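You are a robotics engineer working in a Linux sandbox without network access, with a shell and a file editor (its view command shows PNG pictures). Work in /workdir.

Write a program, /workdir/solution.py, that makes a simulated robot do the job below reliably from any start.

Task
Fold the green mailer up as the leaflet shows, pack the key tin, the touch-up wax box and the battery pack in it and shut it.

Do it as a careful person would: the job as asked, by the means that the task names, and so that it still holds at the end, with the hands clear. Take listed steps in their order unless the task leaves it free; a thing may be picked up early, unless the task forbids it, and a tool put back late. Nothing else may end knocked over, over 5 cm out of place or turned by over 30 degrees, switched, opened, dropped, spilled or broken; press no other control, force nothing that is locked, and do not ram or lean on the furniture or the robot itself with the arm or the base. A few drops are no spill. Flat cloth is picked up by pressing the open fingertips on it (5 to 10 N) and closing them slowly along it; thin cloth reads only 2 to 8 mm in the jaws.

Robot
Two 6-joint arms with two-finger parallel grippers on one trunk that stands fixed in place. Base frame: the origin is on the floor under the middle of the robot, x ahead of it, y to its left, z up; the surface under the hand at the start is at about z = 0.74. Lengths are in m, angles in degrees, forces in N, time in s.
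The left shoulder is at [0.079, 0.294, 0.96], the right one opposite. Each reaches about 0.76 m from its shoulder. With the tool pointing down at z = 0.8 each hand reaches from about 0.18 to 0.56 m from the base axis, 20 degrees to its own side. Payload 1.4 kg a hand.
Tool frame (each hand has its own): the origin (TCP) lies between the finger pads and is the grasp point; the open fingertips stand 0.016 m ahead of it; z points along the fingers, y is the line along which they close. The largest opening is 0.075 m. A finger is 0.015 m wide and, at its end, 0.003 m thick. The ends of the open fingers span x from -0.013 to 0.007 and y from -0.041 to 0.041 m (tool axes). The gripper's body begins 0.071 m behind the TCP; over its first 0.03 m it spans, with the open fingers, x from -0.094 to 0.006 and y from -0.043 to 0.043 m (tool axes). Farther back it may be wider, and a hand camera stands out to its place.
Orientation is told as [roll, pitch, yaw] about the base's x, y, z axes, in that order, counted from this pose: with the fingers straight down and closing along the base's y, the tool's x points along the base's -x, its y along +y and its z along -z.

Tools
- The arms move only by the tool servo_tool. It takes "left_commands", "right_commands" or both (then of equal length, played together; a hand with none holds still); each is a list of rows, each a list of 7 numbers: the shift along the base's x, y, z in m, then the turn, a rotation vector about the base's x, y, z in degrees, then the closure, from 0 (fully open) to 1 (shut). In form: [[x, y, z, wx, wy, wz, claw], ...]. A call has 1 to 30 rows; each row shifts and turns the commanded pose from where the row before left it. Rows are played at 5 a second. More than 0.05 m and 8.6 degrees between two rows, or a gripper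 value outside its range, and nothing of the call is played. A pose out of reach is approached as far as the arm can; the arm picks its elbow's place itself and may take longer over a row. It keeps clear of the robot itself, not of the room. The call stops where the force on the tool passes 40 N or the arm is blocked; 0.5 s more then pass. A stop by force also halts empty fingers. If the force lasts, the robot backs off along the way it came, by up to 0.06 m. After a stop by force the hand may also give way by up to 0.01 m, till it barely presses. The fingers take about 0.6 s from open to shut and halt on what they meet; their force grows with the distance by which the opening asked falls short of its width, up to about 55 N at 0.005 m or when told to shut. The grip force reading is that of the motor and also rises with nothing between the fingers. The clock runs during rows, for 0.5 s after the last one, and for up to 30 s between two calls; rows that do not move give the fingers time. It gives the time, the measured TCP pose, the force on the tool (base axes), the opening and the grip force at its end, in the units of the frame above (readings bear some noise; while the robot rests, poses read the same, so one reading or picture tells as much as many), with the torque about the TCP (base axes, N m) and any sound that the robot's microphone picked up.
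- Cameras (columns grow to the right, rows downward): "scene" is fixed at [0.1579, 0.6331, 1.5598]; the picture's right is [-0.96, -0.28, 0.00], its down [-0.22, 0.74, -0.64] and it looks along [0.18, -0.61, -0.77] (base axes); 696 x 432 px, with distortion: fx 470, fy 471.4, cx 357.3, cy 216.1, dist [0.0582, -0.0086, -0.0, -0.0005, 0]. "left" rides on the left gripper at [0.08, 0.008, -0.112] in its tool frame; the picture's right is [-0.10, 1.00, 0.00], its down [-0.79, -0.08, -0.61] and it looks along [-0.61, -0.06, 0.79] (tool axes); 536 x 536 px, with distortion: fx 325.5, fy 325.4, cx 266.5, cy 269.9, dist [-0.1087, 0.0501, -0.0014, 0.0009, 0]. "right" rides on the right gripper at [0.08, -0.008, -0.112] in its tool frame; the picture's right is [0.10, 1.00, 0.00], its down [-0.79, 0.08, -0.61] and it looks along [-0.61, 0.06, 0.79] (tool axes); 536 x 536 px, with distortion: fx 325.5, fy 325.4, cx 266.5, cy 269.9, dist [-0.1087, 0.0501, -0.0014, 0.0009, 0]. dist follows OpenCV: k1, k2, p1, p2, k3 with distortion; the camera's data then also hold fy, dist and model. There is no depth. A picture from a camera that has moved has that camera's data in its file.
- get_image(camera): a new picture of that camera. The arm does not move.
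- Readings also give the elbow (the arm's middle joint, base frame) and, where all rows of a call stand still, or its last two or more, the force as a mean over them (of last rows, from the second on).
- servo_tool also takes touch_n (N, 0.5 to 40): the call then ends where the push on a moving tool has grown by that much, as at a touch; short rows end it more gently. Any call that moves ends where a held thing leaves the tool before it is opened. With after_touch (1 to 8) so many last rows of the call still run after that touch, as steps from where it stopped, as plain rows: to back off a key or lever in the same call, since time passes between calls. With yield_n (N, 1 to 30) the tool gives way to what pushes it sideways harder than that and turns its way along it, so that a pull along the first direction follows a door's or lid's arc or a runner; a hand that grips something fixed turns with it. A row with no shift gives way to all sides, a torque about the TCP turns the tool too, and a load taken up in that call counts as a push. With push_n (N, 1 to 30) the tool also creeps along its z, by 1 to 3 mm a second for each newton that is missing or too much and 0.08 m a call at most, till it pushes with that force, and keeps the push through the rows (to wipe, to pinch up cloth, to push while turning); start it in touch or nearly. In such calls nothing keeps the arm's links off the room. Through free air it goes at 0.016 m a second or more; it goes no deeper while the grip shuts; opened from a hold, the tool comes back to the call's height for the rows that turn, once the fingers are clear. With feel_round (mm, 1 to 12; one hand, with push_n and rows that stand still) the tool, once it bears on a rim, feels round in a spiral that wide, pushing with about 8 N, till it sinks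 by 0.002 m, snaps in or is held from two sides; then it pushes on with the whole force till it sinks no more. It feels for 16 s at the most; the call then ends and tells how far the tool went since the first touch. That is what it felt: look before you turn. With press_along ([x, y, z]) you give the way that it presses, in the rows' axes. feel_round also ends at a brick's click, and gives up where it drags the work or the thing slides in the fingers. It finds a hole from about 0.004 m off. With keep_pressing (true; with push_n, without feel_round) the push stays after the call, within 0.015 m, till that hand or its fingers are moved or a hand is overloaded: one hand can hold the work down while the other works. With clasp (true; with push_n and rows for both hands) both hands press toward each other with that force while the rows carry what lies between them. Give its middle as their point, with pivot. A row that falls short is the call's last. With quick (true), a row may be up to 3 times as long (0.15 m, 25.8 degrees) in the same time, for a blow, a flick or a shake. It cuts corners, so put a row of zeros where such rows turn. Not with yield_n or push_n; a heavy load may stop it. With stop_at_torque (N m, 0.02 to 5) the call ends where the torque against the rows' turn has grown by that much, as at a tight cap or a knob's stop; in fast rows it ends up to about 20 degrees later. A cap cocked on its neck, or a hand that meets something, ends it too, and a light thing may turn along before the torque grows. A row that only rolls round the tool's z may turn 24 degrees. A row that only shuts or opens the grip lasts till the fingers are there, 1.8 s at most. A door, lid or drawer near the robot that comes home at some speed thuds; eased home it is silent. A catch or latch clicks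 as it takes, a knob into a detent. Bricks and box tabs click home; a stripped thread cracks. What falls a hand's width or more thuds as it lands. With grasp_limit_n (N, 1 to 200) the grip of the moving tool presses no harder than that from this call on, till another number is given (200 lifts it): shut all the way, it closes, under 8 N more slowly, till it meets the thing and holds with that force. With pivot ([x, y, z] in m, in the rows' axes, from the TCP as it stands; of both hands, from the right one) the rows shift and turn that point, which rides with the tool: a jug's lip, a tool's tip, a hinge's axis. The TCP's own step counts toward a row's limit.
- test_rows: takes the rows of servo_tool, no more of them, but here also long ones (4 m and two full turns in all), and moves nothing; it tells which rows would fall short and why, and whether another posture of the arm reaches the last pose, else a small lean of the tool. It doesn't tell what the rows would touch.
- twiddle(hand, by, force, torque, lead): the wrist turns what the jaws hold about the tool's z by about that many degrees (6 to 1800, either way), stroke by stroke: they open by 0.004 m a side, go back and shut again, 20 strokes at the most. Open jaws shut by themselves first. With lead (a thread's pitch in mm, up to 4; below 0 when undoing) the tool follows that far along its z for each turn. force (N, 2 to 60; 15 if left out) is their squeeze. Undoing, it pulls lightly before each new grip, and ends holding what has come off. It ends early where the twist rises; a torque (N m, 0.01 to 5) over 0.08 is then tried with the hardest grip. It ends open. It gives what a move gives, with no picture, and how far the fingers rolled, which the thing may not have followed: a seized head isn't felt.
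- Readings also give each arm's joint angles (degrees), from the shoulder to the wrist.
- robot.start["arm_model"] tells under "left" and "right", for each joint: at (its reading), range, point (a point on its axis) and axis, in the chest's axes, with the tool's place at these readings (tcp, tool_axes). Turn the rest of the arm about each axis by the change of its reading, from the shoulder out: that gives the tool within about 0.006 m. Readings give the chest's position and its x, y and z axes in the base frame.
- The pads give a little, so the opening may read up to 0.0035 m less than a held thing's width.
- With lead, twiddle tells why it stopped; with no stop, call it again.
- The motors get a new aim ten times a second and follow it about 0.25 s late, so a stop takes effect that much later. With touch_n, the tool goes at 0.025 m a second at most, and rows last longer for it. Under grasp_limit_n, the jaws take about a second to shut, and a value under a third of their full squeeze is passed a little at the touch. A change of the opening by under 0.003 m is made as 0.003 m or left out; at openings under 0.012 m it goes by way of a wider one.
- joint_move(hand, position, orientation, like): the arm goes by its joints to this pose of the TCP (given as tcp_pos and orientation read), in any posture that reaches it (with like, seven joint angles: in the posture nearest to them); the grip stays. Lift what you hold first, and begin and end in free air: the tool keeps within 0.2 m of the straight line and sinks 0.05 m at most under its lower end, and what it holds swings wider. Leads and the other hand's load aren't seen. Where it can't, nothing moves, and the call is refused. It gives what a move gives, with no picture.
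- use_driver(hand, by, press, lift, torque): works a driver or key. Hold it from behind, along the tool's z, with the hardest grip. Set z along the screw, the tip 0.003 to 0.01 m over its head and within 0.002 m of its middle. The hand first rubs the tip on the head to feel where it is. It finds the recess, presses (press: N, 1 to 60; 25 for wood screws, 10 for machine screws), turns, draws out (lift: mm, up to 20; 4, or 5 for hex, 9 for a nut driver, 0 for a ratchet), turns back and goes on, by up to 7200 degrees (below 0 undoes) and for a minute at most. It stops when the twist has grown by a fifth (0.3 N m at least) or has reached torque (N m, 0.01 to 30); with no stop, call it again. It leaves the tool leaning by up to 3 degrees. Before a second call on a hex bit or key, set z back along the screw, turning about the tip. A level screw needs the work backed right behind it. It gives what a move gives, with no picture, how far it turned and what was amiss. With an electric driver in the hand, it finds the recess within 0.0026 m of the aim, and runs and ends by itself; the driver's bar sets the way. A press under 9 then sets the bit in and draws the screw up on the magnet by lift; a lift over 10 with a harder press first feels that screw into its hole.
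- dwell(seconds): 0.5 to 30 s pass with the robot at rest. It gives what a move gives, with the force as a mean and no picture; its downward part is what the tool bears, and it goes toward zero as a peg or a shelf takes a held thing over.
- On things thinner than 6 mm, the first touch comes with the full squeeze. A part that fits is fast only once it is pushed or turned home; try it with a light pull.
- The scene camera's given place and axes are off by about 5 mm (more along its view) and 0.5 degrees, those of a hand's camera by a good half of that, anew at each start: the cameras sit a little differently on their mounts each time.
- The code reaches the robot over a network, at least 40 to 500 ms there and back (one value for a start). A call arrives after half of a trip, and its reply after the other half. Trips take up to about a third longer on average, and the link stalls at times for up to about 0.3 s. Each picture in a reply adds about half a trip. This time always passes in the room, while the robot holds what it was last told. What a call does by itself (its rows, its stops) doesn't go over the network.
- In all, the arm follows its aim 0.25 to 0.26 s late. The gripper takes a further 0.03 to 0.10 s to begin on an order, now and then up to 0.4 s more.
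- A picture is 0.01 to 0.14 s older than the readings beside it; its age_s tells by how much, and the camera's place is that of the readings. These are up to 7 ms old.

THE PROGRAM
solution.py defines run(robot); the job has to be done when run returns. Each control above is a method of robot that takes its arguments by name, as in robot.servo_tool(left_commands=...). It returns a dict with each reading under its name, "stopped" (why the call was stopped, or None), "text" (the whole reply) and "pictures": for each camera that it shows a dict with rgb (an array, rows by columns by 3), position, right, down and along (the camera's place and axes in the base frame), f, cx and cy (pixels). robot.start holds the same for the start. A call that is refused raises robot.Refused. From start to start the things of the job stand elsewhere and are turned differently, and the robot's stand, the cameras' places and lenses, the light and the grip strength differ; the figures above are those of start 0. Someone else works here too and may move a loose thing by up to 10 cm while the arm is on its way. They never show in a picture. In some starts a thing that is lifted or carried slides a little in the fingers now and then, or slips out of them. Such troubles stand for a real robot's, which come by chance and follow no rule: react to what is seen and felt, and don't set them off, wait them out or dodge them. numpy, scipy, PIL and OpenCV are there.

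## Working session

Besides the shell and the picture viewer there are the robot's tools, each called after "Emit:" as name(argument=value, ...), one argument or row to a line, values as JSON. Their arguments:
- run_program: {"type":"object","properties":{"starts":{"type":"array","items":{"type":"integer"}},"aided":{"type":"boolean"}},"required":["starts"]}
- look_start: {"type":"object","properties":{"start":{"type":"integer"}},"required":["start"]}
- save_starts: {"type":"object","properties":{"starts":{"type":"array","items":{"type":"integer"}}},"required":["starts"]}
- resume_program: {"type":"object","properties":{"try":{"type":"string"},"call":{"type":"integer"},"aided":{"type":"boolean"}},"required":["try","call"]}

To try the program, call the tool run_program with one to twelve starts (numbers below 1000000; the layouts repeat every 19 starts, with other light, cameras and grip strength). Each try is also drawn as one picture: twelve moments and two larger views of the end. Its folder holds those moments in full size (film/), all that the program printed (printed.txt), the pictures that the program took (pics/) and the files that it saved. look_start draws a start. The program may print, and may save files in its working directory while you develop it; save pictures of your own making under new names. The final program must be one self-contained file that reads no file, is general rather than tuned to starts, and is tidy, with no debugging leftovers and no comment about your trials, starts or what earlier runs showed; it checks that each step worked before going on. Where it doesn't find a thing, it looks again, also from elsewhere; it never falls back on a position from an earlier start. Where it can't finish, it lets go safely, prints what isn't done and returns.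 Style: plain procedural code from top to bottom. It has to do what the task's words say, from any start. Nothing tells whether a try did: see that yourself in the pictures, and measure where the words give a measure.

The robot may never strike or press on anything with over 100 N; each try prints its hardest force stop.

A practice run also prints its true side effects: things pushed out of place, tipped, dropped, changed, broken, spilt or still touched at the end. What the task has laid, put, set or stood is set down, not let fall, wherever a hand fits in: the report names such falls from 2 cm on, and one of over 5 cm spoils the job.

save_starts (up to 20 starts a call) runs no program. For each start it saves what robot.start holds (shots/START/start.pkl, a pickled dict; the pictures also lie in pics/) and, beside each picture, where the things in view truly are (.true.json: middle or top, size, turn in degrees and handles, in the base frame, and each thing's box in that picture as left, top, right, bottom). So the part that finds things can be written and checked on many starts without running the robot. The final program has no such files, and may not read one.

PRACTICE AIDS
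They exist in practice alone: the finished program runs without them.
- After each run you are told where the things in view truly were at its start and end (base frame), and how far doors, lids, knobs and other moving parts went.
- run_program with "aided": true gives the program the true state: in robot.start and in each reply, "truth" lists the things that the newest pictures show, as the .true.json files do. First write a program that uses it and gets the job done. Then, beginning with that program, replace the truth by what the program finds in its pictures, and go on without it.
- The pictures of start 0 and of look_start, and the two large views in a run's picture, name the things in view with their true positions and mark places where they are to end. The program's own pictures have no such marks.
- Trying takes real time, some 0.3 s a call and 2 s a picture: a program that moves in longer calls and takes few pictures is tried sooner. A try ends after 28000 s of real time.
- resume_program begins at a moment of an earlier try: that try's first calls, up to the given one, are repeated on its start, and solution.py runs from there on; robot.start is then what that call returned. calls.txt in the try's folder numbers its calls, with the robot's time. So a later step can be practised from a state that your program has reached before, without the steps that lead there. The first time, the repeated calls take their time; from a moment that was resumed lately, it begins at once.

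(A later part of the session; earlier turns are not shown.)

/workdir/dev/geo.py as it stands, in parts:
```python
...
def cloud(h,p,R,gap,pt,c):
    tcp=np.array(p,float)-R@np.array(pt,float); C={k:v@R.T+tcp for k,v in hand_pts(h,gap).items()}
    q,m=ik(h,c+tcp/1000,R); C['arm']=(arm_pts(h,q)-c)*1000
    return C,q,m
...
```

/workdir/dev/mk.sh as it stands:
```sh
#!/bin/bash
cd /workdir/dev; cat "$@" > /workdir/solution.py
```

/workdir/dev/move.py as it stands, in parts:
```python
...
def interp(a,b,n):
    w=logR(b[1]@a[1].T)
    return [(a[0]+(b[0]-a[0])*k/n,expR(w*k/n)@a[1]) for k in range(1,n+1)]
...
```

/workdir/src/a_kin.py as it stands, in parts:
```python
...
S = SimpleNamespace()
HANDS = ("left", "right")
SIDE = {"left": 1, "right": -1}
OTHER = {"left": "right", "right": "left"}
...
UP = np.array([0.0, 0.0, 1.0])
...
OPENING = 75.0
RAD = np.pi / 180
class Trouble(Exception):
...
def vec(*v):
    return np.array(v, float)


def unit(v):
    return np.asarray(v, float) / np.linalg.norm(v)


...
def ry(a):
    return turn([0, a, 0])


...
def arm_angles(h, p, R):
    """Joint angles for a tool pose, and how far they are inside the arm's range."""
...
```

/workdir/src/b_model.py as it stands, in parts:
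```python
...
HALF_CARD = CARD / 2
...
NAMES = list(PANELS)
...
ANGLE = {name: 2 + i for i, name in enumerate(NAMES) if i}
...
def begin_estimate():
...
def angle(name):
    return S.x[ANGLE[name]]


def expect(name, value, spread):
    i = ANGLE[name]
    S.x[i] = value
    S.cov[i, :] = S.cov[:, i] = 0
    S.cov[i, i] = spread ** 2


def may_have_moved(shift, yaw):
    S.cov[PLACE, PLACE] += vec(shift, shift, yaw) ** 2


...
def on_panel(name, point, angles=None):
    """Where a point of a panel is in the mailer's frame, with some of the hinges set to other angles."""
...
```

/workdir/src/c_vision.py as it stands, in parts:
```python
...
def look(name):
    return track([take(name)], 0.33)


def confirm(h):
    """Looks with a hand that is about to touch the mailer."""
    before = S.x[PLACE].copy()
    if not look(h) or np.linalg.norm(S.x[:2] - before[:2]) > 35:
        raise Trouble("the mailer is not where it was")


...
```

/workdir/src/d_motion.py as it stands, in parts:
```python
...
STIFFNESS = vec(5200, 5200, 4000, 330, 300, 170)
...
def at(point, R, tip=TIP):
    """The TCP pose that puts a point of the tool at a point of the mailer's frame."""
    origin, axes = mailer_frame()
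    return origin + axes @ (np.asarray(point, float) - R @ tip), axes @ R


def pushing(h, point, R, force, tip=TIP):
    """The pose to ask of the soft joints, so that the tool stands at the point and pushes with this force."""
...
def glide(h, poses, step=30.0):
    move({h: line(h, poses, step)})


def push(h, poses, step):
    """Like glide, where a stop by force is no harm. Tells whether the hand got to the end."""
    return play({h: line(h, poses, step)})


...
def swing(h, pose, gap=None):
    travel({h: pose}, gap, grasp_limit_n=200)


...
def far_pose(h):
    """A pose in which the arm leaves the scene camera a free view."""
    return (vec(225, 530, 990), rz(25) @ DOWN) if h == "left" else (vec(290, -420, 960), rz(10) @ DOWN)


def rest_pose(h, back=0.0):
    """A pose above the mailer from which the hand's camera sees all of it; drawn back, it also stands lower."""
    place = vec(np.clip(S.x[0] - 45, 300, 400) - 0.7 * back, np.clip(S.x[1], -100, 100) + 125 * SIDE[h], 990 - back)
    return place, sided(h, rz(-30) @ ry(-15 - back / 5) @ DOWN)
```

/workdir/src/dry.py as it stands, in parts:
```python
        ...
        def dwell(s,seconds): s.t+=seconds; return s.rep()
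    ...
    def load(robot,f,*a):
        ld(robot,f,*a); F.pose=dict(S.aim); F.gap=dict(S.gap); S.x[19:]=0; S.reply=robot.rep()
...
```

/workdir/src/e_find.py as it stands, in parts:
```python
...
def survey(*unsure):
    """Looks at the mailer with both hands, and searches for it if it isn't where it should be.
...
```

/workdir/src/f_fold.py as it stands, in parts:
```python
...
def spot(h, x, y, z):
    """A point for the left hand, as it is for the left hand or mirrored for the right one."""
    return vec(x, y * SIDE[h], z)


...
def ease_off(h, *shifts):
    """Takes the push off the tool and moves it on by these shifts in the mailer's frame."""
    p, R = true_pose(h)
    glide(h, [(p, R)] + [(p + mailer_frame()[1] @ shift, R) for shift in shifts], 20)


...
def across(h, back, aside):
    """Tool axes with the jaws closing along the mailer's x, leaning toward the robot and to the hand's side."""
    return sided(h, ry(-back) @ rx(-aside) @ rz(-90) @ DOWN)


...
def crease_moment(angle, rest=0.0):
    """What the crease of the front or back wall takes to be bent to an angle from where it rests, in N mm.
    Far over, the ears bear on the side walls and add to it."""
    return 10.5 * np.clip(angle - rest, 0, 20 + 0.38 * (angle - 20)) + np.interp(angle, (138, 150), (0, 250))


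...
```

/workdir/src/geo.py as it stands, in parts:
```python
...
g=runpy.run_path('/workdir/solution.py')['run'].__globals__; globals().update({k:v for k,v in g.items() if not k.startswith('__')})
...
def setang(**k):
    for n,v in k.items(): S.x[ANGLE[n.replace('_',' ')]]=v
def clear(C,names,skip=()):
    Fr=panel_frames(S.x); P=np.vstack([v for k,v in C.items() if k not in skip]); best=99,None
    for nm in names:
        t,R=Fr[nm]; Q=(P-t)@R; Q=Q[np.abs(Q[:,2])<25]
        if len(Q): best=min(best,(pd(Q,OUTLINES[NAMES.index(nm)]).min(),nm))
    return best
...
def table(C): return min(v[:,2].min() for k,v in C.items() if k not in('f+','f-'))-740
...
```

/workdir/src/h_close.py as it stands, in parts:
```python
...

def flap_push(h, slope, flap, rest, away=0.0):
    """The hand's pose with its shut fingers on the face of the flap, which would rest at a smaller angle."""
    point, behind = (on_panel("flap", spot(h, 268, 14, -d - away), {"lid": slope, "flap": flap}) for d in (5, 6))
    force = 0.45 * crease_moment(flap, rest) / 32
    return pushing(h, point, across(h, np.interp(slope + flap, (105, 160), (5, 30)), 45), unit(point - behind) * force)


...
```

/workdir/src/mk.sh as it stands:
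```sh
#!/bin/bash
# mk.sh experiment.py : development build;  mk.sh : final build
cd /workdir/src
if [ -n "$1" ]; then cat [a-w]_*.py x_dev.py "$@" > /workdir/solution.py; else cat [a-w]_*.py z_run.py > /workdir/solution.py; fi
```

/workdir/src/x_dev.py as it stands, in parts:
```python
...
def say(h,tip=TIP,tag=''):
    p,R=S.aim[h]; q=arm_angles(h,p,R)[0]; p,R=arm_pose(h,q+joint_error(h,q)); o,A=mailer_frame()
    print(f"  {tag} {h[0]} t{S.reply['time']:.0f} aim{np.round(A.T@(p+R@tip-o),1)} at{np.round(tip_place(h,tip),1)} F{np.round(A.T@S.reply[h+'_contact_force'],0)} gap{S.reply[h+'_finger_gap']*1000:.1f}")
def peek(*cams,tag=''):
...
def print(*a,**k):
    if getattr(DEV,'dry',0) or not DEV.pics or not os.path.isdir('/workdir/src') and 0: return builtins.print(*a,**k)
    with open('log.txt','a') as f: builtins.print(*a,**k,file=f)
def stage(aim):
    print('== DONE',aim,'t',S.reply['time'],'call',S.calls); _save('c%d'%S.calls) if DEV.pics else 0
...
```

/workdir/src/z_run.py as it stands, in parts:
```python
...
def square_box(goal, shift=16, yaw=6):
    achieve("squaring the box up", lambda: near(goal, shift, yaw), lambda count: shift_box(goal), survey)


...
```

```bash
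cd /workdir; for r in 064 065; do echo == $r; tail -45 runs/${r}_start16/log.txt | cut -c1-150; done; grep -il click runs/058*/log.txt runs/062_start16/log.txt; grep -i "heard" runs/058*/log.txt runs/062_start16/log.txt | cut -c1-200
```

```text
== 064
   l t728 aim[ -2.5  19.1 108.4] at[ 13.2  12.1 112.9] F[ 8. -1.  0.] gap0.0
  TRUE  back=91 front=90 Linn=100 Lwin=103 Lout=90 Ltop=79 lid=44 Rinn=96 Rwin=99 Rout=90 Rtop=84 flap=57 x=394 y=3
   r t732 aim[-58.5 -14.  161.6] at[-70.8 -21.5 158.9] F[-10.  -3.  -2.] gap0.0
  TRUE  Lbe=90 lid=30 x=378 y=1 yaw=8
  46 l t733 aim[ -3.5  19.3 107.4] at[ 13.4  10.6 114.3] F[ 7. -0.  3.] gap0.0
  59.60884603885897 r t733 aim[-54.8 -14.  140.3] at[-67.6 -21.  138.4] F[0. 1. 0.] gap0.0
  TRUE  flap=77
  47 l t735 aim[ -4.5  19.4 106.4] at[ 13.3  10.6 114. ] F[ 6. -0.  4.] gap0.0
  74.60884603885897 r t735 aim[-52.3 -17.9 127. ] at[-60.3 -19.9 123.6] F[-2.  0. -0.] gap0.0
  TRUE  flap=92
  49 l t736 aim[ -6.4  19.7 104.3] at[ 12.2  10.5 113.3] F[5. 0. 6.] gap0.0
  88 r t736 aim[-45.7 -20.3 117.3] at[-54.  -19.3 114.5] F[ 1.  3. -1.] gap0.0
  TRUE  flap=102
  52 l t737 aim[ -9.1  20.2 101.2] at[ 11.1  10.  112.1] F[6. 1. 8.] gap0.0
  100 r t737 aim[-36.5 -20.9 111.7] at[-48.2 -19.1 106.8] F[-3.  1.  2.] gap0.0
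  TRUE  lid=32 Rfe=90 flap=109
  55 l t738 aim[-11.5  20.6  98.1] at[ 10.2   9.6 110.6] F[ 5.  2. 11.] gap0.0
  106 r t738 aim[-31.3 -20.3 109.1] at[-44.  -18.4 101.8] F[-4.  1.  1.] gap0.0
  TRUE  flap=114
  59 l t740 aim[-14.4  21.2  93.8] at[  9.5   8.9 106.3] F[3. 2. 8.] gap0.0
  106 r t740 aim[-32.  -19.1 103.7] at[-45.3 -19.5  94.2] F[-4. -2.  3.] gap0.0
  TRUE  lid=38 x=380 yaw=10
  63 l t741 aim[-16.9  21.8  89.3] at[  8.5   8.7 102.9] F[6. 2. 6.] gap0.0
  106 r t741 aim[-32.3 -17.9  98. ] at[-45.1 -21.1  86.5] F[-4. -1.  3.] gap0.0
  TRUE  lid=42 x=382
  67 l t742 aim[-18.9  22.3  84.8] at[ 6.2  8.3 99.1] F[-0.  4.  8.] gap0.0
  105 r t742 aim[-33.5 -16.9  91.5] at[-47.1 -21.4  77.2] F[-4. -1.  3.] gap0.0
  TRUE  lid=48
  71 l t743 aim[-20.4  22.9  80.2] at[ 4.8  7.8 96.5] F[ 2.  2. 10.] gap0.0
  104 r t743 aim[-34.3 -15.9  84.7] at[-47.9 -21.9  70.5] F[-4. -2.  1.] gap0.0
  TRUE  lid=51 yaw=12
  TRUE  lid=38 flap=67 x=355 y=-14 yaw=25
   l t747 aim[-28.4  32.2  50.2] at[-24.5  27.1  52.3] F[-2. -0.  2.] gap0.0
  TRUE  lid=26 x=329 y=-26 yaw=31
   l t749 aim[-41.2  46.5  36.4] at[-34.7  39.   39.4] F[ 1. -0.  3.] gap0.0
  TRUE  x=325 yaw=33
  TRUE  y=-28
 #5 lrlr t756 27/555 FAIL d[0 0 0] box[386  10   0] T[324 -28 33] lid=90/21 flap=90/67 Ltop=93/78 Linn=93/101 Rfe=85/90 Rtop=95/84 Rinn=91/96
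 #6 s t765 24/54 d[-6 12 -5] box[329  28 -61] T[324 -28 33] lid=90/21 flap=90/67 Rtop=94/84 Rinn=91/96
 #7 lrlr t771 173/601 FAIL d[0 0 0] box[329  28 -61] T[324 -28 33] lid=90/21 flap=90/67 Lfe=85/90 Ltop=93/78 Linn=93/101 Rfe=84/90 Rtop=94/84 Rinn=91/
== DONE lid t 771.2 call 520
  TRUE  lid=21
 !! 799.2 None {'right hand out of reach, approached as far as the arm can': 'row 3 (row 3: the arm would meet the other arm; short by 0.016 m and 3.0
 !! 800.1 None {'right hand out of reach, approached as far as the arm can': 'row 1 (row 1: the arm would meet the other arm; short by 0.036 m and 5.0
trouble a hand was stopped on its way
== 065
== DONE squaring the box up t 710.6 call 457
 #3 r t714 117/147 d[1 0 0] box[387  10   0] T[394 0 -2] Lfe=85/90 Ltop=94/79 Rtop=95/84 Rinn=91/96
 #4 l t720 71/92 d[-2  0 -2] box[387  10   0] T[399 0 -1] Ltop=93/79 Linn=93/100 Rfe=85/90 Rtop=95/84 Rinn=91/96
   l t725 aim[-25.7  21.6 118. ] at[ -7.   12.6 125.1] F[6. 1. 5.] gap0.0
  TRUE  back=91 front=90 Linn=100 Lwin=103 Lout=90 Ltop=79 lid=48 Rinn=96 Rwin=99 Rout=90 Rtop=84 flap=45 x=396 y=2
   r t728 aim[-69.  -14.  144.6] at[-62.1 -14.7 147.7] F[-2. -1. -0.] gap0.0
  TRUE  lid=51 x=389 y=4 yaw=2
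  52 l t730 aim[-25.7  21.6 118. ] at[-17.   15.6 120.6] F[1. 1. 3.] gap0.0
  59 r t730 aim[-62.4 -14.  127.8] at[-60.2 -15.4 131.4] F[-3.  0.  4.] gap0.0
  TRUE  flap=58
  52 l t731 aim[-25.7  21.6 118. ] at[-21.5  18.1 118.3] F[0. 0. 2.] gap0.0
  74 r t731 aim[-57.8 -16.8 118. ] at[-57.8 -13.4 120.2] F[1. 2. 2.] gap0.0
  TRUE  lid=56 flap=71 x=391
  52 l t732 aim[-25.7  21.6 118. ] at[-21.8  18.4 118. ] F[-0.  1.  2.] gap0.0
  88 r t732 aim[-49.7 -18.5 112.5] at[-48.  -18.2 113.4] F[-1. -0.  3.] gap0.0
  TRUE  Lbe=90 lid=59 x=402 yaw=8
  53 l t734 aim[-26.8  21.7 116.6] at[-22.6  17.  116.6] F[2. 0. 2.] gap0.0
  100 r t734 aim[-40.5 -19.  109.4] at[-40.8 -19.5 108.6] F[-0.  0.  3.] gap0.0
  TRUE  lid=62 x=410 y=6 yaw=12
  55 l t735 aim[-28.8  22.  113.9] at[-23.1  16.9 114.4] F[ 2. -1.  2.] gap0.0
  106 r t735 aim[-35.8 -18.6 107.2] at[-37.7 -19.7 105.2] F[-0. -1.  3.] gap0.0
  TRUE  lid=64 x=413 y=8
  59 l t736 aim[-32.6  22.5 108.2] at[-26.3  16.7 109.1] F[-1.  1.  2.] gap0.0
  106 r t736 aim[-36.9 -17.7 101.2] at[-38.2 -19.2  98.4] F[-0. -1.  3.] gap0.0
  TRUE  lid=67 yaw=14
  63 l t737 aim[-35.8  23.  102.3] at[-29.1  15.9 104.1] F[3. 1. 2.] gap0.0
  106 r t737 aim[-37.5 -16.8  95. ] at[-37.7 -19.8  92.1] F[-3. -2.  2.] gap0.0
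  TRUE  lid=70 Rfe=90 x=415
  67 l t738 aim[-38.5  23.5  96.3] at[-31.1  16.4  98.7] F[1. 1. 4.] gap0.0
  105 r t738 aim[-38.8 -16.   88.1] at[-37.9 -18.2  85.8] F[-3. -3.  4.] gap0.0
  TRUE  lid=73 y=10 yaw=16
  71 l t739 aim[-40.6  23.9  90.1] at[-35.  16.  92.] F[ 6. -1.  1.] gap0.0
  104 r t739 aim[-39.7 -15.3  81.1] at[-38.4 -18.5  78.7] F[0. 0. 2.] gap0.0
  TRUE  lid=78 flap=66 x=417
  TRUE  flap=58
   l t744 aim[-47.7  31.4  54.3] at[-35.2   2.   74.5] F[-1. -0. 12.] gap0.0
  TRUE  lid=84 x=423 y=-2
   l t745 aim[-57.3  43.8  42.2] at[-38.4   4.2  69.8] F[-3.  3. 26.] gap0.0
  TRUE  
  TRUE  lid=51 x=433 y=1
 #5 lrlr t752 418/623 d[-3 18 -1] box[427   9  16] T[433 1 15] lid=49/51 flap=90/58 Ltop=94/78 Linn=93/101 Rfe=85/90 Rtop=94/84 Rinn=92/96
== DONE lid t 752.2 call 512
  TRUE  
  TRUE  lid=47 x=452 y=74 yaw=4
  TRUE  
runs/062_start16/log.txt
runs/062_start16/log.txt: !! 377.8 None {'heard': 'click, click'}
runs/062_start16/log.txt: !! 458.3 None {'heard': 'click, click'}grep: runs/058*/log.txt: No such file or directory
grep: runs/058*/log.txt: No such file or directory
```

```bash
cd /workdir/src; cat geo.py; sed -n 80,137p dry.py; cat dry_hooks.py; cat > t9.py <<'E'
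from geo import *
begin_estimate()
for n in ('front','back'): S.x[ANGLE[n]]=90
for bx,by in ((380,8),(360,30),(370,-20)):
  S.x[:3]=bx,by,0
  print('box',bx,by)
  for th,ph in ((3,58),(15,58),(30,58),(30,110),(45,110),(67,110)):
    an={'lid':th,'flap':ph}
    L=on_panel('lid',(236.3-47,10,-1.4),an); K=on_panel('flap',(236.3+38,10,-1.4),an); d=L-K
    back=np.degrees(np.arctan2(d[2],d[0]))
    out=[]
    for aside in (20,30,40,50,60,70):
        p,R=at((L+K)/2,across('left',back,aside)); q,sp=arm_angles('left',p,R); out.append('%4.0f'%sp)
    print(th,ph,'gap %.0f back %.0f'%(np.linalg.norm(d),back),' '.join(out),arm_angles('left',*at((L+K)/2,across('left',back,50)))[0].round())
E
python3 t9.py
```

```text
import runpy,numpy as np,textwrap,re
from scipy.spatial import cKDTree
g=runpy.run_path('/workdir/solution.py')['run'].__globals__; globals().update({k:v for k,v in g.items() if not k.startswith('__')})
_s=open('/workdir/src/dry.py').read(); exec(textwrap.dedent(_s[_s.index('    def bx('):_s.index('    def where')]))
begin_estimate(); S.x[:3]=390,0,0
def setang(**k):
    for n,v in k.items(): S.x[ANGLE[n.replace('_',' ')]]=v
def clear(C,names,skip=()):
    Fr=panel_frames(S.x); P=np.vstack([v for k,v in C.items() if k not in skip]); best=99,None
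    for nm in names:
        t,R=Fr[nm]; Q=(P-t)@R; Q=Q[np.abs(Q[:,2])<25]
        if len(Q): best=min(best,(pd(Q,OUTLINES[NAMES.index(nm)]).min(),nm))
    return best
def plate(C):
    P=np.vstack(list(C.values())); return np.hypot(np.maximum(P[:,0]-165,0),np.maximum(np.maximum(P[:,2]-845,800-P[:,2]),0)).min()
def table(C): return min(v[:,2].min() for k,v in C.items() if k not in('f+','f-'))-740
import builtins; print=builtins.print; g['DEV'].pics=False
                        put(f'{h[0]}.{k2}/plate',np.hypot(np.maximum(P[:,0]-165,0),np.maximum(np.maximum(P[:,2]-845,800-P[:,2]),0)).min(),16)
                        if k2[0]!='f' or k2=='fore': put(f'{h[0]}.{k2}/table',P[:,2].min()-740,22)
                        if coll>1 or k2 not in('f+','f-'):
                            for nm,V in zip(g['NAMES'],g['OUTLINES']):
                                t,R=Fr[nm]; Q=(P-t)@R; Q=Q[np.abs(Q[:,2])<12]
                                if len(Q): put(f'{h[0]}.{k2}/{g["short"](nm)}',pd(Q,V).min(),8 if k2 not in('f+','f-') else 3)
            s.t+=.7; return s.rep()
        def dwell(s,seconds): s.t+=seconds; return s.rep()
        def get_image(s,camera): return {'pictures':{camera:st['pictures'][camera]},'time':s.t}
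    g['DEV'].quiet=True
    def track(shot,enough):
        if S.cov[g['ANGLE']['lid'],g['ANGLE']['lid']]>900: S.x[g['ANGLE']['lid']]=90
        if S.cov[g['ANGLE']['front'],g['ANGLE']['front']]>900 and g['angle']('front')>60: S.x[:3]+=eval(os.environ.get('OFF','-25,-10,-12'))
        S.cov=np.eye(61)*.1
        S.found=np.full(17,50); S.shown=np.full(17,55); return .9
    g['track']=track; g['match_mailer']=lambda *a:(np.array([m['centre'][0]*1000,m['centre'][1]*1000,m['yaw']+90]),1); g['find_fingertips']=lambda s:True; g['peek']=lambda *a,**k:None
    def spot_thing(shots,thing,*a):
        if thing.place is None: t=T[thing.name]; thing.place=np.array([t['centre'][0]*1000,t['centre'][1]*1000,t['yaw']])
        else: thing.place=thing.place.copy()
        return True
    g['spot_thing']=spot_thing
    ld=g['load']
    def load(robot,f,*a):
        ld(robot,f,*a); F.pose=dict(S.aim); F.gap=dict(S.gap); S.x[19:]=0; S.reply=robot.rep()
    g['load']=load
    if os.path.exists('/workdir/src/dry_hooks.py'): exec(open('/workdir/src/dry_hooks.py').read(),g)
    f=F(); buf=io.StringIO()
    try:
        with contextlib.redirect_stdout(buf): g['run'](f)
        print(n,'dry ok',round(f.t),f.calls)
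    except Exception as e:
        tb=traceback.extract_tb(e.__traceback__); print(n,repr(e),[(x.name,x.lineno) for x in tb if x.filename.endswith('solution.py')],tb[-1].line[:100])
    if verbose: print(buf.getvalue())
    else: print(''.join(l+'\n' for l in buf.getvalue().splitlines() if 'ot done' in l or ': ' in l or 'DRY' in l),end='')
    for tag,L in log.items():
        if L: print('  ',tag,' '.join(f'{k}:{v:.0f}' for k,v in L.items()))
    if '-l' in sys.argv:
        np.save('/tmp/low.npy',np.vstack([p for P in LOW.values() for p in P]))
        for tag,P in LOW.items():
            P=np.vstack(P); P=P[np.abs(P[:,1])>140]
            if len(P): print('LOW',tag,P.min(0).round(),P.max(0).round())
    want=[x[2:] for x in sys.argv if x.startswith('-p')]
    if want:
        import cv2,re; rows=[]
        for w in want:
            k=[k for k in snaps if re.search(w,k)][0]; C,Fr=snaps[k]; o,A=g['mailer_frame'](); views=[]
            for ax,c in (((1,0),(0,-10)),((0,2),(-10,140)),((1,2),(0,140))):
                im=np.full((330,480,3),255,np.uint8); sg=-1 if ax[0]==1 else 1
                px=lambda P:np.rint(np.c_[240+sg*(((P-o)@A)[:,ax[0]]-c[0]),165-(((P-o)@A)[:,ax[1]]-c[1])]).astype(np.int32)
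                for nm,V in zip(g['NAMES'],g['OUTLINES']): cv2.polylines(im,[px(Fr[nm][0]+V@Fr[nm][1][:,:2].T)],True,(0,150,0),1)
                for h in H:
                    for part,P in C[h].items():
                        for Q in ([P] if part not in('body','wrist') else [P[:-144],P[-144:]] if part=='body' else [P[:60],P[60:]]): cv2.polylines(im,[cv2.convexHull(px(Q))],True,(200,0,0) if h=='left' else (0,0,200),1)
                cv2.putText(im,k[-40:] if not views else 'XYZ'[ax[0]]+'XYZ'[ax[1]],(3,12),0,.45,(0,0,0)); views.append(im)
            rows.append(np.hstack(views))
        cv2.imwrite('/workdir/v/a.png',np.vstack(rows))
a=sys.argv[1:]
for n in (range(19) if a[0]=='all' else map(int,a[0].split(','))): main(n,2 if '-f' in a else '-c' in a,'-v' in a)
import sys as _sys
DEV.marks=[]
def pushing(h,point,R,force,tip=TIP):
    p=at(point,R,tip); L=_sys._getframe(1).f_locals; L2=_sys._getframe(2).f_locals; fn=_sys._getframe(1).f_code.co_qualname.split('.')[0]
    ang={'sweep_lid':lambda:{'back':L['a']},'fold_front':lambda:{'front':L['a']},'fold_ears':lambda:{L2['ear']:L['e']}}.get(fn)
    if 'angles' in L and isinstance(L['angles'],dict): DEV.marks.append((h,p[0],dict(L['angles'])))
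    elif ang and np.linalg.norm(force)>0: DEV.marks.append((h,p[0],ang()))
    return p

if os.environ.get('SOFT'):
    def aim_for(h,pose):
        sp=arm_angles(h,*pose)[1]
        if sp<4:
            import traceback; k='>'.join(f.name for f in traceback.extract_stack() if f.filename.endswith('solution.py') and f.name not in('run','line','arc','glide','swing','slide'))+' '+h[0]
            DEV.reach[k]=min(DEV.reach.get(k,9),round(sp))
        return arm_pose(h,arm_angles(h,*pose)[0])
    DEV.reach={}
    import atexit; atexit.register(lambda:print('   REACH',DEV.reach))

_sa,_pc,_sb=set_aside,pull_closer,slide_blank
def set_aside(t,*a):
    p=t.place.copy(); _sa(t,*a); print('DRY aside',t.name[:3],p.round(),t.place.round())
def pull_closer(h,t):
    p=t.place.copy(); _pc(h,t); print('DRY pull',t.name[:3],p.round(),t.place.round())
_ft=find_table
def find_table(shots): _ft(shots[-3:])
_say=say
def squeeze(h,force): set_gap(h,0); S.reply[h+'_finger_gap']=.009; S.clicks=2*(force<20 and 0)
_push=push
def push(h,poses,step):
    r=_push(h,poses,step)
    if _sys._getframe(1).f_code.co_name=='palm' and _sys._getframe(1).f_locals['force']>30: S.clicks=2
    return r
box 380 8
3 58 gap 76 back -61 -115  -94  -70  -42  -30    8 [ 19.  83.  14. 126.  25. -68.]
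15 58 gap 76 back -49  -71  -48  -30  -12   11   11 [ 21.  66.  38. 100.  27. -60.]
30 58 gap 76 back -34  -24   -3   11   25   23   16 [ 23.  42.  78.  63.  32. -52.]
30 110 gap 52 back -13   21   31   42   39   30   23 [ 26.  28. 101.  34.  41. -50.]
45 110 gap 52 back 2   46   56   56   47   37   28 [ 29.  18. 121.  10.  49. -49.]
67 110 gap 52 back 24   52   44   37   31   28   26 [ 36.  15. 144. -27.  62. -52.]
box 360 30
3 58 gap 76 back -61  -88  -68  -45  -41  -20    8 [ 18.  82.  14. 129.  26. -71.]
15 58 gap 76 back -49  -44  -36  -23   -6   11   11 [ 19.  57.  56.  94.  28. -63.]
30 58 gap 76 back -34   -8    3   14   26   22   15 [ 21.  37.  87.  62.  32. -56.]
30 110 gap 52 back -13   25   34   44   39   30   21 [ 24.  23. 108.  33.  41. -53.]
45 110 gap 52 back 2   49   58   54   46   36   27 [ 28.  13. 127.   9.  48. -51.]
67 110 gap 52 back 24   45   37   30   25   21   20 [ 35.  10. 150. -28.  61. -53.]
box 370 -20
3 58 gap 76 back -61 -118  -96  -69  -38  -10    8 [ 22.  82.  14. 121.  23. -62.]
15 58 gap 76 back -49  -74  -49  -26   -3   17   12 [ 24.  63.  44.  91.  26. -53.]
30 58 gap 76 back -34  -22   -1   15   30   23   18 [ 27.  41.  80.  56.  32. -45.]
30 110 gap 52 back -13   21   33   46   40   33   26 [ 30.  28. 101.  29.  42. -44.]
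45 110 gap 52 back 2   46   57   58   50   41   32 [ 34.  19. 120.   6.  52. -44.]
67 110 gap 52 back 24   56   47   39   33   29   27 [ 42.  17. 142. -28.  66. -48.]
```

```bash
cd /workdir/src; python3 - <<'E'
import sys; sys.path.insert(0,'/workdir/dev'); from ed import *
s=open('h_close.py').read()
s=s[:s.index('def flap_push')]+'''def lid_force(h, slope, flap, point, way, more=0.0):
    """The force along this way with which the point holds the lid at a slope."""
    lever = point - on_panel("lid", vec(122.1, 0, 0))
    return way * (0.92 * crease_moment(slope) / -np.cross(lever, way)[1] + more)


def ridge_pose(h, slope, flap, away=0.0):
    """The hand's pose astride the flap's crease, with one fingertip on the lid and one on the flap.
    While the lid is steep the jaws stand askew, which spares the wrist."""
    angles = {"lid": slope, "flap": flap}
    ridge, far, near = (on_panel(name, vec(236.3 + d, 0, -HALF_CARD), angles) for name, d in (("lid", 0), ("lid", -48), ("flap", 39)))
    span = far - near
    back = np.arctan2(span[2], span[0]) / RAD
    z = across(h, max(back, np.interp(slope, (0, 35), (-8, -28))), np.interp(slope, (35, 60), (54, 45)))[:, 2]
    span[1] = -span @ z / z[1]
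    gap, y = min(np.linalg.norm(span), OPENING), SIDE[h] * unit(span)
    far, way = ridge + (far - ridge) * gap / np.linalg.norm(span), ry(-back) @ -UP
    middle = far - unit(span) * gap / 2
    force = lid_force(h, slope, flap, middle, way) * (away == 0)
    return (*pushing(h, middle - away * way, np.c_[np.cross(y, z), y, z], force, vec(6, 0, 16)), gap - 2 * (gap < 70))


def lid_pose_far(h, slope, back, gap, more):
    point, behind = (on_panel("lid", vec(188.3, 0, -HALF_CARD - d), {"lid": slope}) for d in (0, 1))
    force = lid_force(h, slope, 0, point, point - behind, more)
    return (*pushing(h, point, across(h, back, 45), force, vec(6, SIDE[h] * gap / 2, 16)), gap)


def shut_lid(h):
    o, start = OTHER[h], angle("lid")
    R = across(o, 35, 45)
    swing(o, at(spot(o, -100, 70, 100), R), 0)
    confirm(o)
    glide(o, [at(spot(o, -80, 4, 42), R), pushing(o, spot(o, -67, 4, 38), R, vec(1, 0, 0))], 15)
    p, axes, _ = ridge_pose(h, start, 64, 32)
    swing(h, (p - 60 * axes[:, 2], axes), OPENING)
    confirm(h)
    glide(h, [ridge_pose(h, start, 64, away) for away in (32, 10)], 15)
    say(h); peek(h, o)
    glide(h, [ridge_pose(h, a, 64) for a in np.linspace(start, 35, 8)], 10)
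    say(h); peek(h, o)
    for a, f in ((36, 76), (37, 88), (38, 100), (40, 112)):
        glide(h, [ridge_pose(h, a, f)], 8)
        say(h); peek(h, o)
    glide(o, [at(spot(o, -85, 30, 50), R), at(spot(o, -85, 120, 110), R)], 20)
    for a in (48, 56, 62, 67):
        glide(h, [ridge_pose(h, a, 112)], 6)
        say(h); peek(h, o)
    glide(h, [lid_pose_far(h, *row) for row in ((69, 22, 55, 0), (71, 14, 65, 2), (73, 5, 75, 4))], 6)
    say(h); peek(h, o)
    for a in (80, 86, 91):
        glide(h, [lid_pose_far(h, a, 3, 75, 8)], 6)
        say(h); peek(h, o)
    push(h, [lid_pose_far(h, 91, 3, 75, 14)], 5)
    say(h); peek(h, o)
    ease_off(h, 10 * UP, 70 * UP)
    expect("lid", 90, 2)
    expect("flap", 90, 3)
    may_have_moved(6, 3)
    peek(h, o)
'''
open('h_close.py','w').write(s)
E
cat > e9.py <<'E'


def run(robot):
    load(robot,'063_start16/c448',448)
    try:
        square_box(vec(380,8,0))
        shut_lid('left'); survey('lid'); stage('lid')
        S.robot.dwell(seconds=20); peek('left','right')
        R=across('right',35,45)
        swing('left',far_pose('left'))
        swing('right', at(vec(-90,-20,45),R),0); glide('right',[at(vec(-45,-20,42),R)],10); peek('right'); S.robot.dwell(seconds=10); peek('right')
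    except Trouble as t: print('trouble',t)
E
./mk.sh z_run.py e9.py
cat > t9.py <<'E'
from geo import *
for n in ('front','back'): S.x[ANGLE[n]]=90
for h in HANDS:
    setang(**{h+'_wing':100,h+'_outer':90,h+'_top':90,h+'_inner':90,h+'_front_ear':90,h+'_back_ear':90})
for bx,by in ((380,8),(395,-8),(365,24)):
  S.x[:3]=bx,by,0
  print('box',bx,by)
  Cr=cloud('right',*at(spot('right',-67,4,38),across('right',35,45)),0)
  for th,ph,aw in ((0,64,32),(0,64,0),(15,64,0),(25,64,0),(35,64,0),(37,88,0),(40,112,0),(56,112,0),(67,112,0)):
    try: p,R,gap=ridge_pose('left',th,ph,aw)
    except Trouble: print(th,'unreach'); continue
    q,sp=arm_angles('left',p,R); setang(lid=th,flap=ph)
    g['STIFFNESS']=STIFFNESS*1e6; p,R,gap=ridge_pose('left',th,ph,aw); g['STIFFNESS']=STIFFNESS
    C=cloud('left',p,R,gap)
    d=cKDTree(np.vstack(list(C.values()))).query(np.vstack(list(Cr.values())))[0].min()
    print(th,ph,'gap %.0f spare %.0f'%(gap,sp),q.round(),'body %.0f %s'%clear(C,NAMES,('f+','f-')),'fing %.0f %s'%clear(C,NAMES),'hands %.0f'%d,'right %.0f %s'%clear(Cr,['flap']),'table %.0f'%table(C))
E
python3 t9.py
```

```text
box 380 8
0 64 gap 75 spare 36 [21. 46. 65. 48. 38.  5.] body 37 flap fing 31 lid hands 156 right 99 None table 198
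0 64 gap 75 spare 37 [23. 40. 79. 39. 39.  7.] body 11 lid fing 0 flap hands 124 right 99 None table 182
15 64 gap 75 spare 34 [ 24.  38.  83.  42.  36. -13.] body 23 flap fing 0 flap hands 88 right 85 flap table 168
25 64 gap 75 spare 33 [ 25.  36.  88.  44.  35. -29.] body 27 flap fing 0 lid hands 65 right 47 flap table 146
35 64 gap 75 spare 31 [ 25.  34.  93.  43.  33. -45.] body 29 lid fing 0 lid hands 48 right 22 flap table 123
37 88 gap 63 spare 37 [ 27.  27. 105.  28.  39. -45.] body 22 flap fing -1 flap hands 50 right 13 flap table 118
40 112 gap 50 spare 45 [ 29.  21. 116.  14.  47. -47.] body 18 lid fing -1 flap hands 55 right 23 flap table 116
56 112 gap 50 spare 45 [ 37.  15. 130.  -3.  62. -49.] body 25 lid fing -1 flap hands 22 right 21 flap table 111
67 112 gap 50 spare 35 [ 41.  15. 140. -20.  72. -51.] body 26 lid fing -1 flap hands 2 right 16 flap table 97
box 395 -8
0 64 gap 75 spare 29 [23. 52. 55. 51. 39.  6.] body 37 flap fing 31 lid hands 156 right 99 None table 198
0 64 gap 75 spare 37 [24. 45. 71. 41. 39.  8.] body 11 lid fing 0 flap hands 124 right 99 None table 182
15 64 gap 75 spare 35 [ 25.  42.  76.  44.  37. -11.] body 23 flap fing 0 flap hands 88 right 84 flap table 168
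25 64 gap 75 spare 33 [ 26.  40.  81.  45.  35. -27.] body 27 flap fing 0 lid hands 65 right 47 flap table 146
35 64 gap 75 spare 31 [ 26.  38.  87.  44.  33. -43.] body 29 lid fing 0 lid hands 48 right 22 flap table 123
37 88 gap 63 spare 38 [ 28.  30.  99.  29.  40. -44.] body 22 flap fing -1 flap hands 50 right 13 flap table 118
40 112 gap 50 spare 45 [ 30.  25. 110.  15.  47. -45.] body 18 lid fing -1 flap hands 55 right 23 flap table 116
56 112 gap 50 spare 50 [ 37.  19. 125.  -2.  63. -48.] body 25 lid fing -1 flap hands 22 right 21 flap table 111
67 112 gap 50 spare 40 [ 41.  19. 135. -18.  72. -50.] body 26 lid fing -1 flap hands 2 right 16 flap table 97
box 365 24
0 64 gap 75 spare 36 [20. 42. 73. 46. 38.  3.] body 37 flap fing 31 lid hands 156 right 99 None table 198
0 64 gap 75 spare 37 [22. 36. 86. 37. 39.  5.] body 11 lid fing 0 flap hands 124 right 99 None table 182
15 64 gap 75 spare 34 [ 23.  34.  90.  41.  36. -15.] body 23 flap fing 0 flap hands 88 right 85 flap table 168
25 64 gap 75 spare 32 [ 24.  32.  94.  43.  34. -31.] body 27 flap fing 0 lid hands 65 right 47 flap table 146
35 64 gap 75 spare 31 [ 24.  30.  99.  43.  33. -48.] body 29 lid fing 0 lid hands 48 right 22 flap table 123
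37 88 gap 63 spare 37 [ 26.  23. 110.  28.  39. -47.] body 22 flap fing -1 flap hands 50 right 13 flap table 118
40 112 gap 50 spare 44 [ 28.  17. 121.  14.  46. -48.] body 18 lid fing -1 flap hands 55 right 23 flap table 116
56 112 gap 50 spare 40 [ 36.  11. 135.  -4.  62. -49.] body 25 lid fing -1 flap hands 22 right 21 flap table 111
67 112 gap 50 spare 30 [ 41.  11. 145. -21.  71. -51.] body 26 lid fing -1 flap hands 2 right 16 flap table 97
```

Emit:
resume_program(
  try="063_start16",
  call=444,
  aided=true,
)

```text
start 16: the program ran to its end; ended at 748 s after 55 calls; force stops 1, the hardest at 40 N; side effects: kit box lid is still touched; picture: runs/066_start16/film.png
truly, at the start (base frame, m): green mailer middle [0.297, -0.061, 0.741], turned -105.0 degrees; key tin middle [0.462, 0.174, 0.748], turned 67.0 degrees; green mailer inside top [0.301, -0.062, 0.743], turned -105.0 degrees; touch-up wax box middle [0.586, -0.296, 0.748], turned 82.0 degrees; battery pack middle [0.458, -0.311, 0.749], turned -120.0 degrees; green mailer right back ear middle [0.351, -0.201, 0.741], turned to 0.0 degrees (shut 90.0, open 0.0); green mailer left outer wall middle [0.332, 0.065, 0.741], turned to -0.0 degrees (shut 90.0, open 0.0); green mailer left front ear middle [0.244, 0.08, 0.741], turned to -0.0 degrees (shut 90.0, open 0.0); green mailer right outer wall middle [0.263, -0.186, 0.741], turned to -0.0 degrees (shut 90.0, open 0.0); green mailer right wall top middle [0.253, -0.22, 0.741], turned to 0.0 degrees (shut 90.0, open 0.0); green mailer front wall middle [0.21, -0.037, 0.741], turned to 0.0 degrees (shut 90.0, open 0.0); green mailer left wall top middle [0.341, 0.098, 0.741], turned to 0.0 degrees (shut 90.0,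 open 0.0); green mailer right inner wall middle [0.244, -0.253, 0.741], turned to 0.0 degrees (shut 90.0, open 0.0); green mailer right lid wing middle [0.441, -0.215, 0.741], turned to 0.0 degrees (shut 90.0, open 0.0); green mailer left inner wall middle [0.35, 0.131, 0.741], turned to 0.0 degrees (shut 90.0, open 0.0); green mailer left back ear middle [0.415, 0.032, 0.741], turned to 0.0 degrees (shut 90.0, open 0.0)
truly, at the end (base frame, m): green mailer middle [0.406, 0.0, 0.741], turned -93.0 degrees; key tin middle [0.402, 0.044, 0.751], turned 0.0 degrees; green mailer tuck flap middle [0.333, 0.004, 0.792], turned to 57.3 degrees (shut 90.0, open 0.0); green mailer front wall middle [0.347, 0.003, 0.773], turned to 90.0 degrees (shut 90.0, open 0.0); green mailer lid middle [0.407, 0.0, 0.809], turned to 84.6 degrees (shut 90.0, open 0.0); green mailer left lid wing middle [0.409, 0.082, 0.787], turned to 103.1 degrees (shut 90.0, open 0.0); green mailer right lid wing middle [0.4, -0.083, 0.786], turned to 99.4 degrees (shut 90.0, open 0.0); green mailer left front ear middle [0.379, 0.097, 0.772], turned to 89.5 degrees (shut 90.0, open 0.0); green mailer left wall top middle [0.411, 0.095, 0.805], turned to 78.4 degrees (shut 90.0, open 0.0); green mailer right wall top middle [0.401, -0.095, 0.805], turned to 83.5 degrees (shut 90.0, open 0.0); green mailer left inner wall middle [0.411, 0.091, 0.775], turned to 100.8 degrees (shut 90.0, open 0.0); green mailer right inner wall middle [0.401, -0.091, 0.774], turned to 95.8 degrees (shut 90.0, open 0.0); green mailer left outer wall middle [0.411, 0.098, 0.773], turned to 89.7 degrees (shut 90.0, open 0.0); green mailer right outer wall middle [0.401, -0.099, 0.773], turned to 89.6 degrees (shut 90.0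, open 0.0); green mailer back wall middle [0.465, -0.003, 0.773], turned to 90.6 degrees (shut 90.0, open 0.0); leaflet middle [0.758, 0.009, 0.873], turned -88.0 degrees
truly, parts that move: green mailer right back ear turns from 90 (shut) to 0 (open) degrees: 0 at the start, 0 to 89.5 on the way, 89.5 at the end; green mailer left outer wall turns from 90 (shut) to 0 (open) degrees: -0 at the start, -0 to 89.7 on the way, 89.7 at the end; green mailer left front ear turns from 90 (shut) to 0 (open) degrees: -0 at the start, -0 to 89.5 on the way, 89.5 at the end; green mailer right outer wall turns from 90 (shut) to 0 (open) degrees: -0 at the start, -0 to 89.6 on the way, 89.6 at the end; green mailer right wall top turns from 90 (shut) to 0 (open) degrees: 0 at the start, 0 to 84 on the way, 83.5 at the end; green mailer front wall turns from 90 (shut) to 0 (open) degrees: 0 at the start, 0 to 90 on the way, 90 at the end; green mailer left wall top turns from 90 (shut) to 0 (open) degrees: 0 at the start, 0 to 79 on the way, 78.4 at the end; green mailer right inner wall turns from 90 (shut) to 0 (open) degrees: 0 at the start, 0 to 95.8 on the way, 95.8 at the end
```

```bash
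cd /workdir; cut -c1-170 runs/066_start16/log.txt
```

```text
 #1 l t699 40/52 d[2 2 0] box[410  24  -3] T[417 15 -4] Lfe=85/90 Ltop=93/79 Linn=93/100 Rtop=95/84
   l t706 aim[-59.3  42.   43.4] at[-55.6  39.7  43.4] F[ 4. -0.  1.] gap2.6
 #2 lr t711 261/331 d[-7 -2  1] box[386   9   0] T[392 0 -2] Lfe=85/90 Ltop=93/79 Linn=93/100 Rfe=85/90 Rtop=95/84 Rinn=91/95
== DONE squaring the box up t 710.9 call 457
 #3 r t715 121/148 d[ 1 -1 -1] box[385   9   0] T[392 0 -2] Lfe=85/90 Ltop=93/79 Rtop=95/84 Rinn=91/95
 #4 l t720 90/122 d[-1  2 -2] box[386   9  -1] T[395 0 -2] Ltop=94/79 Linn=93/100 Rtop=95/84 Rinn=92/96
   l t723 aim[ 64.9 -21.1 172.5] at[ 64.2 -22.5 170.8] F[ 8. -2. -0.] gap74.6
  TRUE  back=90 front=90 Linn=100 Lwin=103 Ltop=79 Rfe=90 Rinn=96 Rwin=99 Rout=90 Rtop=84 flap=58 x=395 yaw=-2
   l t727 aim[-10.9  -1.  137.6] at[ -6.8  -8.1 140.3] F[ 5. -1.  4.] gap74.9
  TRUE  lid=32 flap=71
   l t729 aim[-11.9  -0.6 131.9] at[-11.5  -7.4 135.2] F[ 6. -2.  1.] gap70.8
  TRUE  lid=37
   l t730 aim[-11.9  -0.1 126.4] at[-13.7  -6.6 130.4] F[ 1. -1.  1.] gap62.9
  TRUE  lid=41 flap=79
   l t732 aim[-11.    0.5 121.4] at[-15.4  -6.7 126.3] F[ 3. -1.  0.] gap57.1
  TRUE  lid=44 flap=85
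   l t733 aim[-10.4   1.3 115.6] at[-17.2  -6.1 119.9] F[ 2. -2.  2.] gap49.2
  TRUE  lid=48 flap=94
   l t737 aim[-17.8   2.1 105. ] at[-24.   -5.9 108.3] F[ 3. -2.  2.] gap49.2
  TRUE  Lout=90 lid=57
   l t739 aim[-23.3   2.9  93.7] at[-29.3  -5.7  95.7] F[ 3. -2.  2.] gap49.2
  TRUE  lid=65 flap=92
   l t740 aim[-26.2   3.4  85. ] at[-30.8  -4.9  85.7] F[ 2. -2.  1.] gap49.2
  TRUE  lid=72 flap=83 x=402 y=2
   l t741 aim[-27.8   3.8  77.5] at[-32.6  -3.2  77.9] F[ 1. -1.  3.] gap49.2
  TRUE  Lfe=90 lid=76 flap=77 x=405
   l t744 aim[-68.9  12.7  67.6] at[-53.9   0.5  74.8] F[-1.  0.  4.] gap74.9
  TRUE  lid=84 flap=58
   l t745 aim[-77.3  20.1  55.7] at[-56.2   0.5  72.9] F[-4.  8. 24.] gap74.4
  TRUE  
   l t747 aim[-73.9  20.4  49.1] at[-54.   -1.8  69. ] F[-4. 10. 26.] gap74.4
  TRUE  y=0
 !! 748.0 stopped in row 2 (left hand): the force on the tool passed its limit a {}
trouble a hand was stopped on its way
```

```bash
cd /workdir/src; python3 - <<'E'
import sys; sys.path.insert(0,'/workdir/dev'); from ed import *
s=open('h_close.py').read()
s=s[:s.index('def lid_force')]+'''def lid_force(slope, point, toward_hinge=0.0, more=0.0):
    """The force at a point that holds the lid at this slope."""
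    lever = (point - on_panel("lid", vec(122.1, 0, 0))) * [1, 0, 1]
    return ry(-90) @ unit(lever) * (0.92 * crease_moment(slope) / np.linalg.norm(lever) + more) - unit(lever) * toward_hinge


def ridge_pose(h, slope, flap, away=0.0):
    """The hand's pose astride the flap's crease, with one fingertip on the lid and one on the flap.
    While the lid is steep the jaws stand askew, which spares the wrist."""
    angles = {"lid": slope, "flap": flap}
    ridge, far, near = (on_panel(name, vec(236.3 + d, 0, -HALF_CARD), angles) for name, d in (("lid", 0), ("lid", -48), ("flap", 39)))
    span = far - near
    back = np.arctan2(span[2], span[0]) / RAD
    z = across(h, max(back, np.interp(slope, (0, 20), (-12, -26))), np.interp(slope, (35, 60), (54, 45)))[:, 2]
    span[1] = -span @ z / z[1]
    gap, y = min(np.linalg.norm(span), OPENING), SIDE[h] * unit(span)
    middle = ridge + (far - ridge) * gap / np.linalg.norm(span) - unit(span) * gap / 2
    force = lid_force(slope, middle, np.interp(flap, (58, 110), (2, 12)) * np.interp(slope, (25, 45, 62), (1, 0.55, 0.4)))
    return (*pushing(h, middle + away * ry(-back) @ UP, np.c_[np.cross(y, z), y, z], force * (away == 0), vec(6, 0, 16)), gap - 2 * (gap < 70))


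def lid_pose_far(h, slope, back, gap, more):
    point = on_panel("lid", vec(188.3, 0, -HALF_CARD), {"lid": slope})
    return (*pushing(h, point, across(h, back, 45), lid_force(slope, point, 0, more), vec(6, SIDE[h] * gap / 2, 16)), gap)


def shut_lid(h):
    o, start = OTHER[h], angle("lid")
    swing(o, rest_pose(o, 85), OPENING)
    p, axes, _ = ridge_pose(h, start, 60, 32)
    swing(h, (p - 60 * axes[:, 2], axes), OPENING)
    confirm(h)
    glide(h, [ridge_pose(h, start, 60, away) for away in (32, 10)], 15)
    say(h); peek(h, o)
    for a, f in ((4, 62), (9, 70), (13, 80), (16, 90), (19, 102), (22, 114)):
        glide(h, [ridge_pose(h, a, f)], 6)
        say(h); peek(h, o)
    for a in (35, 46):
        glide(h, [ridge_pose(h, a, 114)], 6)
        say(h); peek(h, o)
    expect("lid", 46, 8); expect("flap", 108, 10); may_have_moved(5, 3)
    look(o)
    if angle("flap") < 103:
        raise Trouble("flap")
    for a in (56, 62, 67):
        glide(h, [ridge_pose(h, a, 114)], 6)
        say(h); peek(h, o)
    glide(h, [lid_pose_far(h, *row) for row in ((69, 22, 55, 0), (71, 14, 65, 2), (73, 5, 75, 4))], 6)
    say(h); peek(h, o)
    for a in (80, 86, 91):
        push(h, [lid_pose_far(h, a, 3, 75, 6)], 6)
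        say(h); peek(h, o)
    push(h, [lid_pose_far(h, 91, 3, 75, 12)], 5)
    say(h); peek(h, o)
    ease_off(h, 10 * UP, 70 * UP)
    expect("lid", 90, 2)
    expect("flap", 90, 3)
    may_have_moved(6, 3)
    peek(h, o)
'''
open('h_close.py','w').write(s)
E
./mk.sh z_run.py e9.py
sed -i 's/for th,ph,aw in .*/for th,ph,aw in ((0,60,32),(4,62,0),(9,70,0),(13,80,0),(16,90,0),(19,102,0),(22,114,0),(35,114,0),(46,114,0),(67,114,0)):/; s/Cr=cloud.*/Cr=cloud("right",*rest_pose("right",85),75)/' t9.py; python3 t9.py; python3 -c "
from geo import *
S.x[ANGLE['back']]=90
print(lid_force(25,vec(7,0,132),12),lid_force(62,vec(-25,0,88),4.5))"
```

```text
box 380 8
0 60 gap 75 spare 33 [21. 50. 58. 55. 37.  3.] body 38 flap fing 32 lid hands 155 right 99 None table 197
4 62 gap 75 spare 36 [23. 43. 75. 45. 38. -2.] body 17 lid fing 0 flap hands 129 right 99 None table 180
9 70 gap 75 spare 35 [ 23.  42.  78.  46.  37. -13.] body 20 lid fing 0 lid hands 123 right 96 flap table 173
13 80 gap 71 spare 35 [ 24.  41.  80.  46.  37. -25.] body 21 flap fing -0 flap hands 121 right 89 flap table 156
16 90 gap 62 spare 36 [ 24.  40.  83.  46.  38. -36.] body 20 lid fing -1 flap hands 123 right 87 flap table 142
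19 102 gap 55 spare 36 [ 23.  39.  85.  45.  38. -48.] body 18 flap fing -1 flap hands 126 right 99 None table 128
22 114 gap 48 spare 39 [ 24.  34.  93.  36.  41. -50.] body 15 lid fing -1 flap hands 125 right 99 None table 123
35 114 gap 48 spare 44 [ 27.  24. 111.  17.  46. -48.] body 15 lid fing -1 flap hands 94 right 99 None table 115
46 114 gap 48 spare 52 [ 32.  18. 122.   6.  54. -48.] body 20 lid fing -1 flap hands 73 right 99 None table 115
67 114 gap 48 spare 35 [ 41.  15. 140. -21.  73. -51.] body 26 lid fing -1 flap hands 63 right 90 flap table 97
box 395 -8
0 60 gap 75 spare 17 [22. 56. 47. 58. 37.  5.] body 38 flap fing 32 lid hands 155 right 99 None table 197
4 62 gap 75 spare 36 [24. 47. 67. 47. 38. -0.] body 17 lid fing 0 flap hands 129 right 99 None table 180
9 70 gap 75 spare 36 [ 24.  46.  70.  48.  38. -11.] body 20 lid fing 0 lid hands 123 right 96 flap table 173
13 80 gap 71 spare 36 [ 25.  45.  73.  47.  38. -23.] body 21 flap fing -0 flap hands 121 right 89 flap table 156
16 90 gap 62 spare 36 [ 25.  44.  75.  47.  38. -34.] body 20 lid fing -1 flap hands 123 right 87 flap table 142
19 102 gap 55 spare 36 [ 25.  43.  78.  46.  38. -46.] body 18 flap fing -1 flap hands 126 right 99 None table 128
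22 114 gap 48 spare 39 [ 25.  38.  87.  38.  41. -48.] body 15 lid fing -1 flap hands 125 right 99 None table 123
35 114 gap 48 spare 45 [ 28.  28. 106.  18.  47. -47.] body 15 lid fing -1 flap hands 94 right 99 None table 115
46 114 gap 48 spare 53 [ 33.  22. 116.   7.  55. -48.] body 20 lid fing -1 flap hands 73 right 99 None table 115
67 114 gap 48 spare 40 [ 41.  19. 135. -20.  73. -51.] body 26 lid fing -1 flap hands 63 right 90 flap table 97
box 365 24
0 60 gap 75 spare 35 [20. 45. 67. 52. 37.  1.] body 38 flap fing 32 lid hands 155 right 99 None table 197
4 62 gap 75 spare 36 [22. 38. 82. 44. 38. -4.] body 17 lid fing 0 flap hands 129 right 99 None table 180
9 70 gap 75 spare 35 [ 22.  38.  85.  45.  37. -15.] body 20 lid fing 0 lid hands 123 right 96 flap table 173
13 80 gap 71 spare 35 [ 22.  37.  87.  45.  37. -27.] body 21 flap fing -0 flap hands 121 right 89 flap table 156
16 90 gap 62 spare 35 [ 22.  36.  89.  45.  37. -38.] body 20 lid fing -1 flap hands 123 right 87 flap table 142
19 102 gap 55 spare 36 [ 22.  35.  91.  44.  38. -50.] body 18 flap fing -1 flap hands 126 right 99 None table 128
22 114 gap 48 spare 39 [ 23.  30.  99.  36.  41. -52.] body 15 lid fing -1 flap hands 125 right 99 None table 123
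35 114 gap 48 spare 44 [ 26.  20. 116.  16.  46. -49.] body 15 lid fing -1 flap hands 94 right 99 None table 115
46 114 gap 48 spare 48 [ 31.  14. 127.   5.  54. -49.] body 20 lid fing -1 flap hands 73 right 99 None table 115
67 114 gap 48 spare 30 [ 41.  11. 145. -23.  72. -51.] body 26 lid fing -1 flap hands 63 right 90 flap table 97
[  5.36   0.   -11.02] [ 3.26  0.   -5.05]
```

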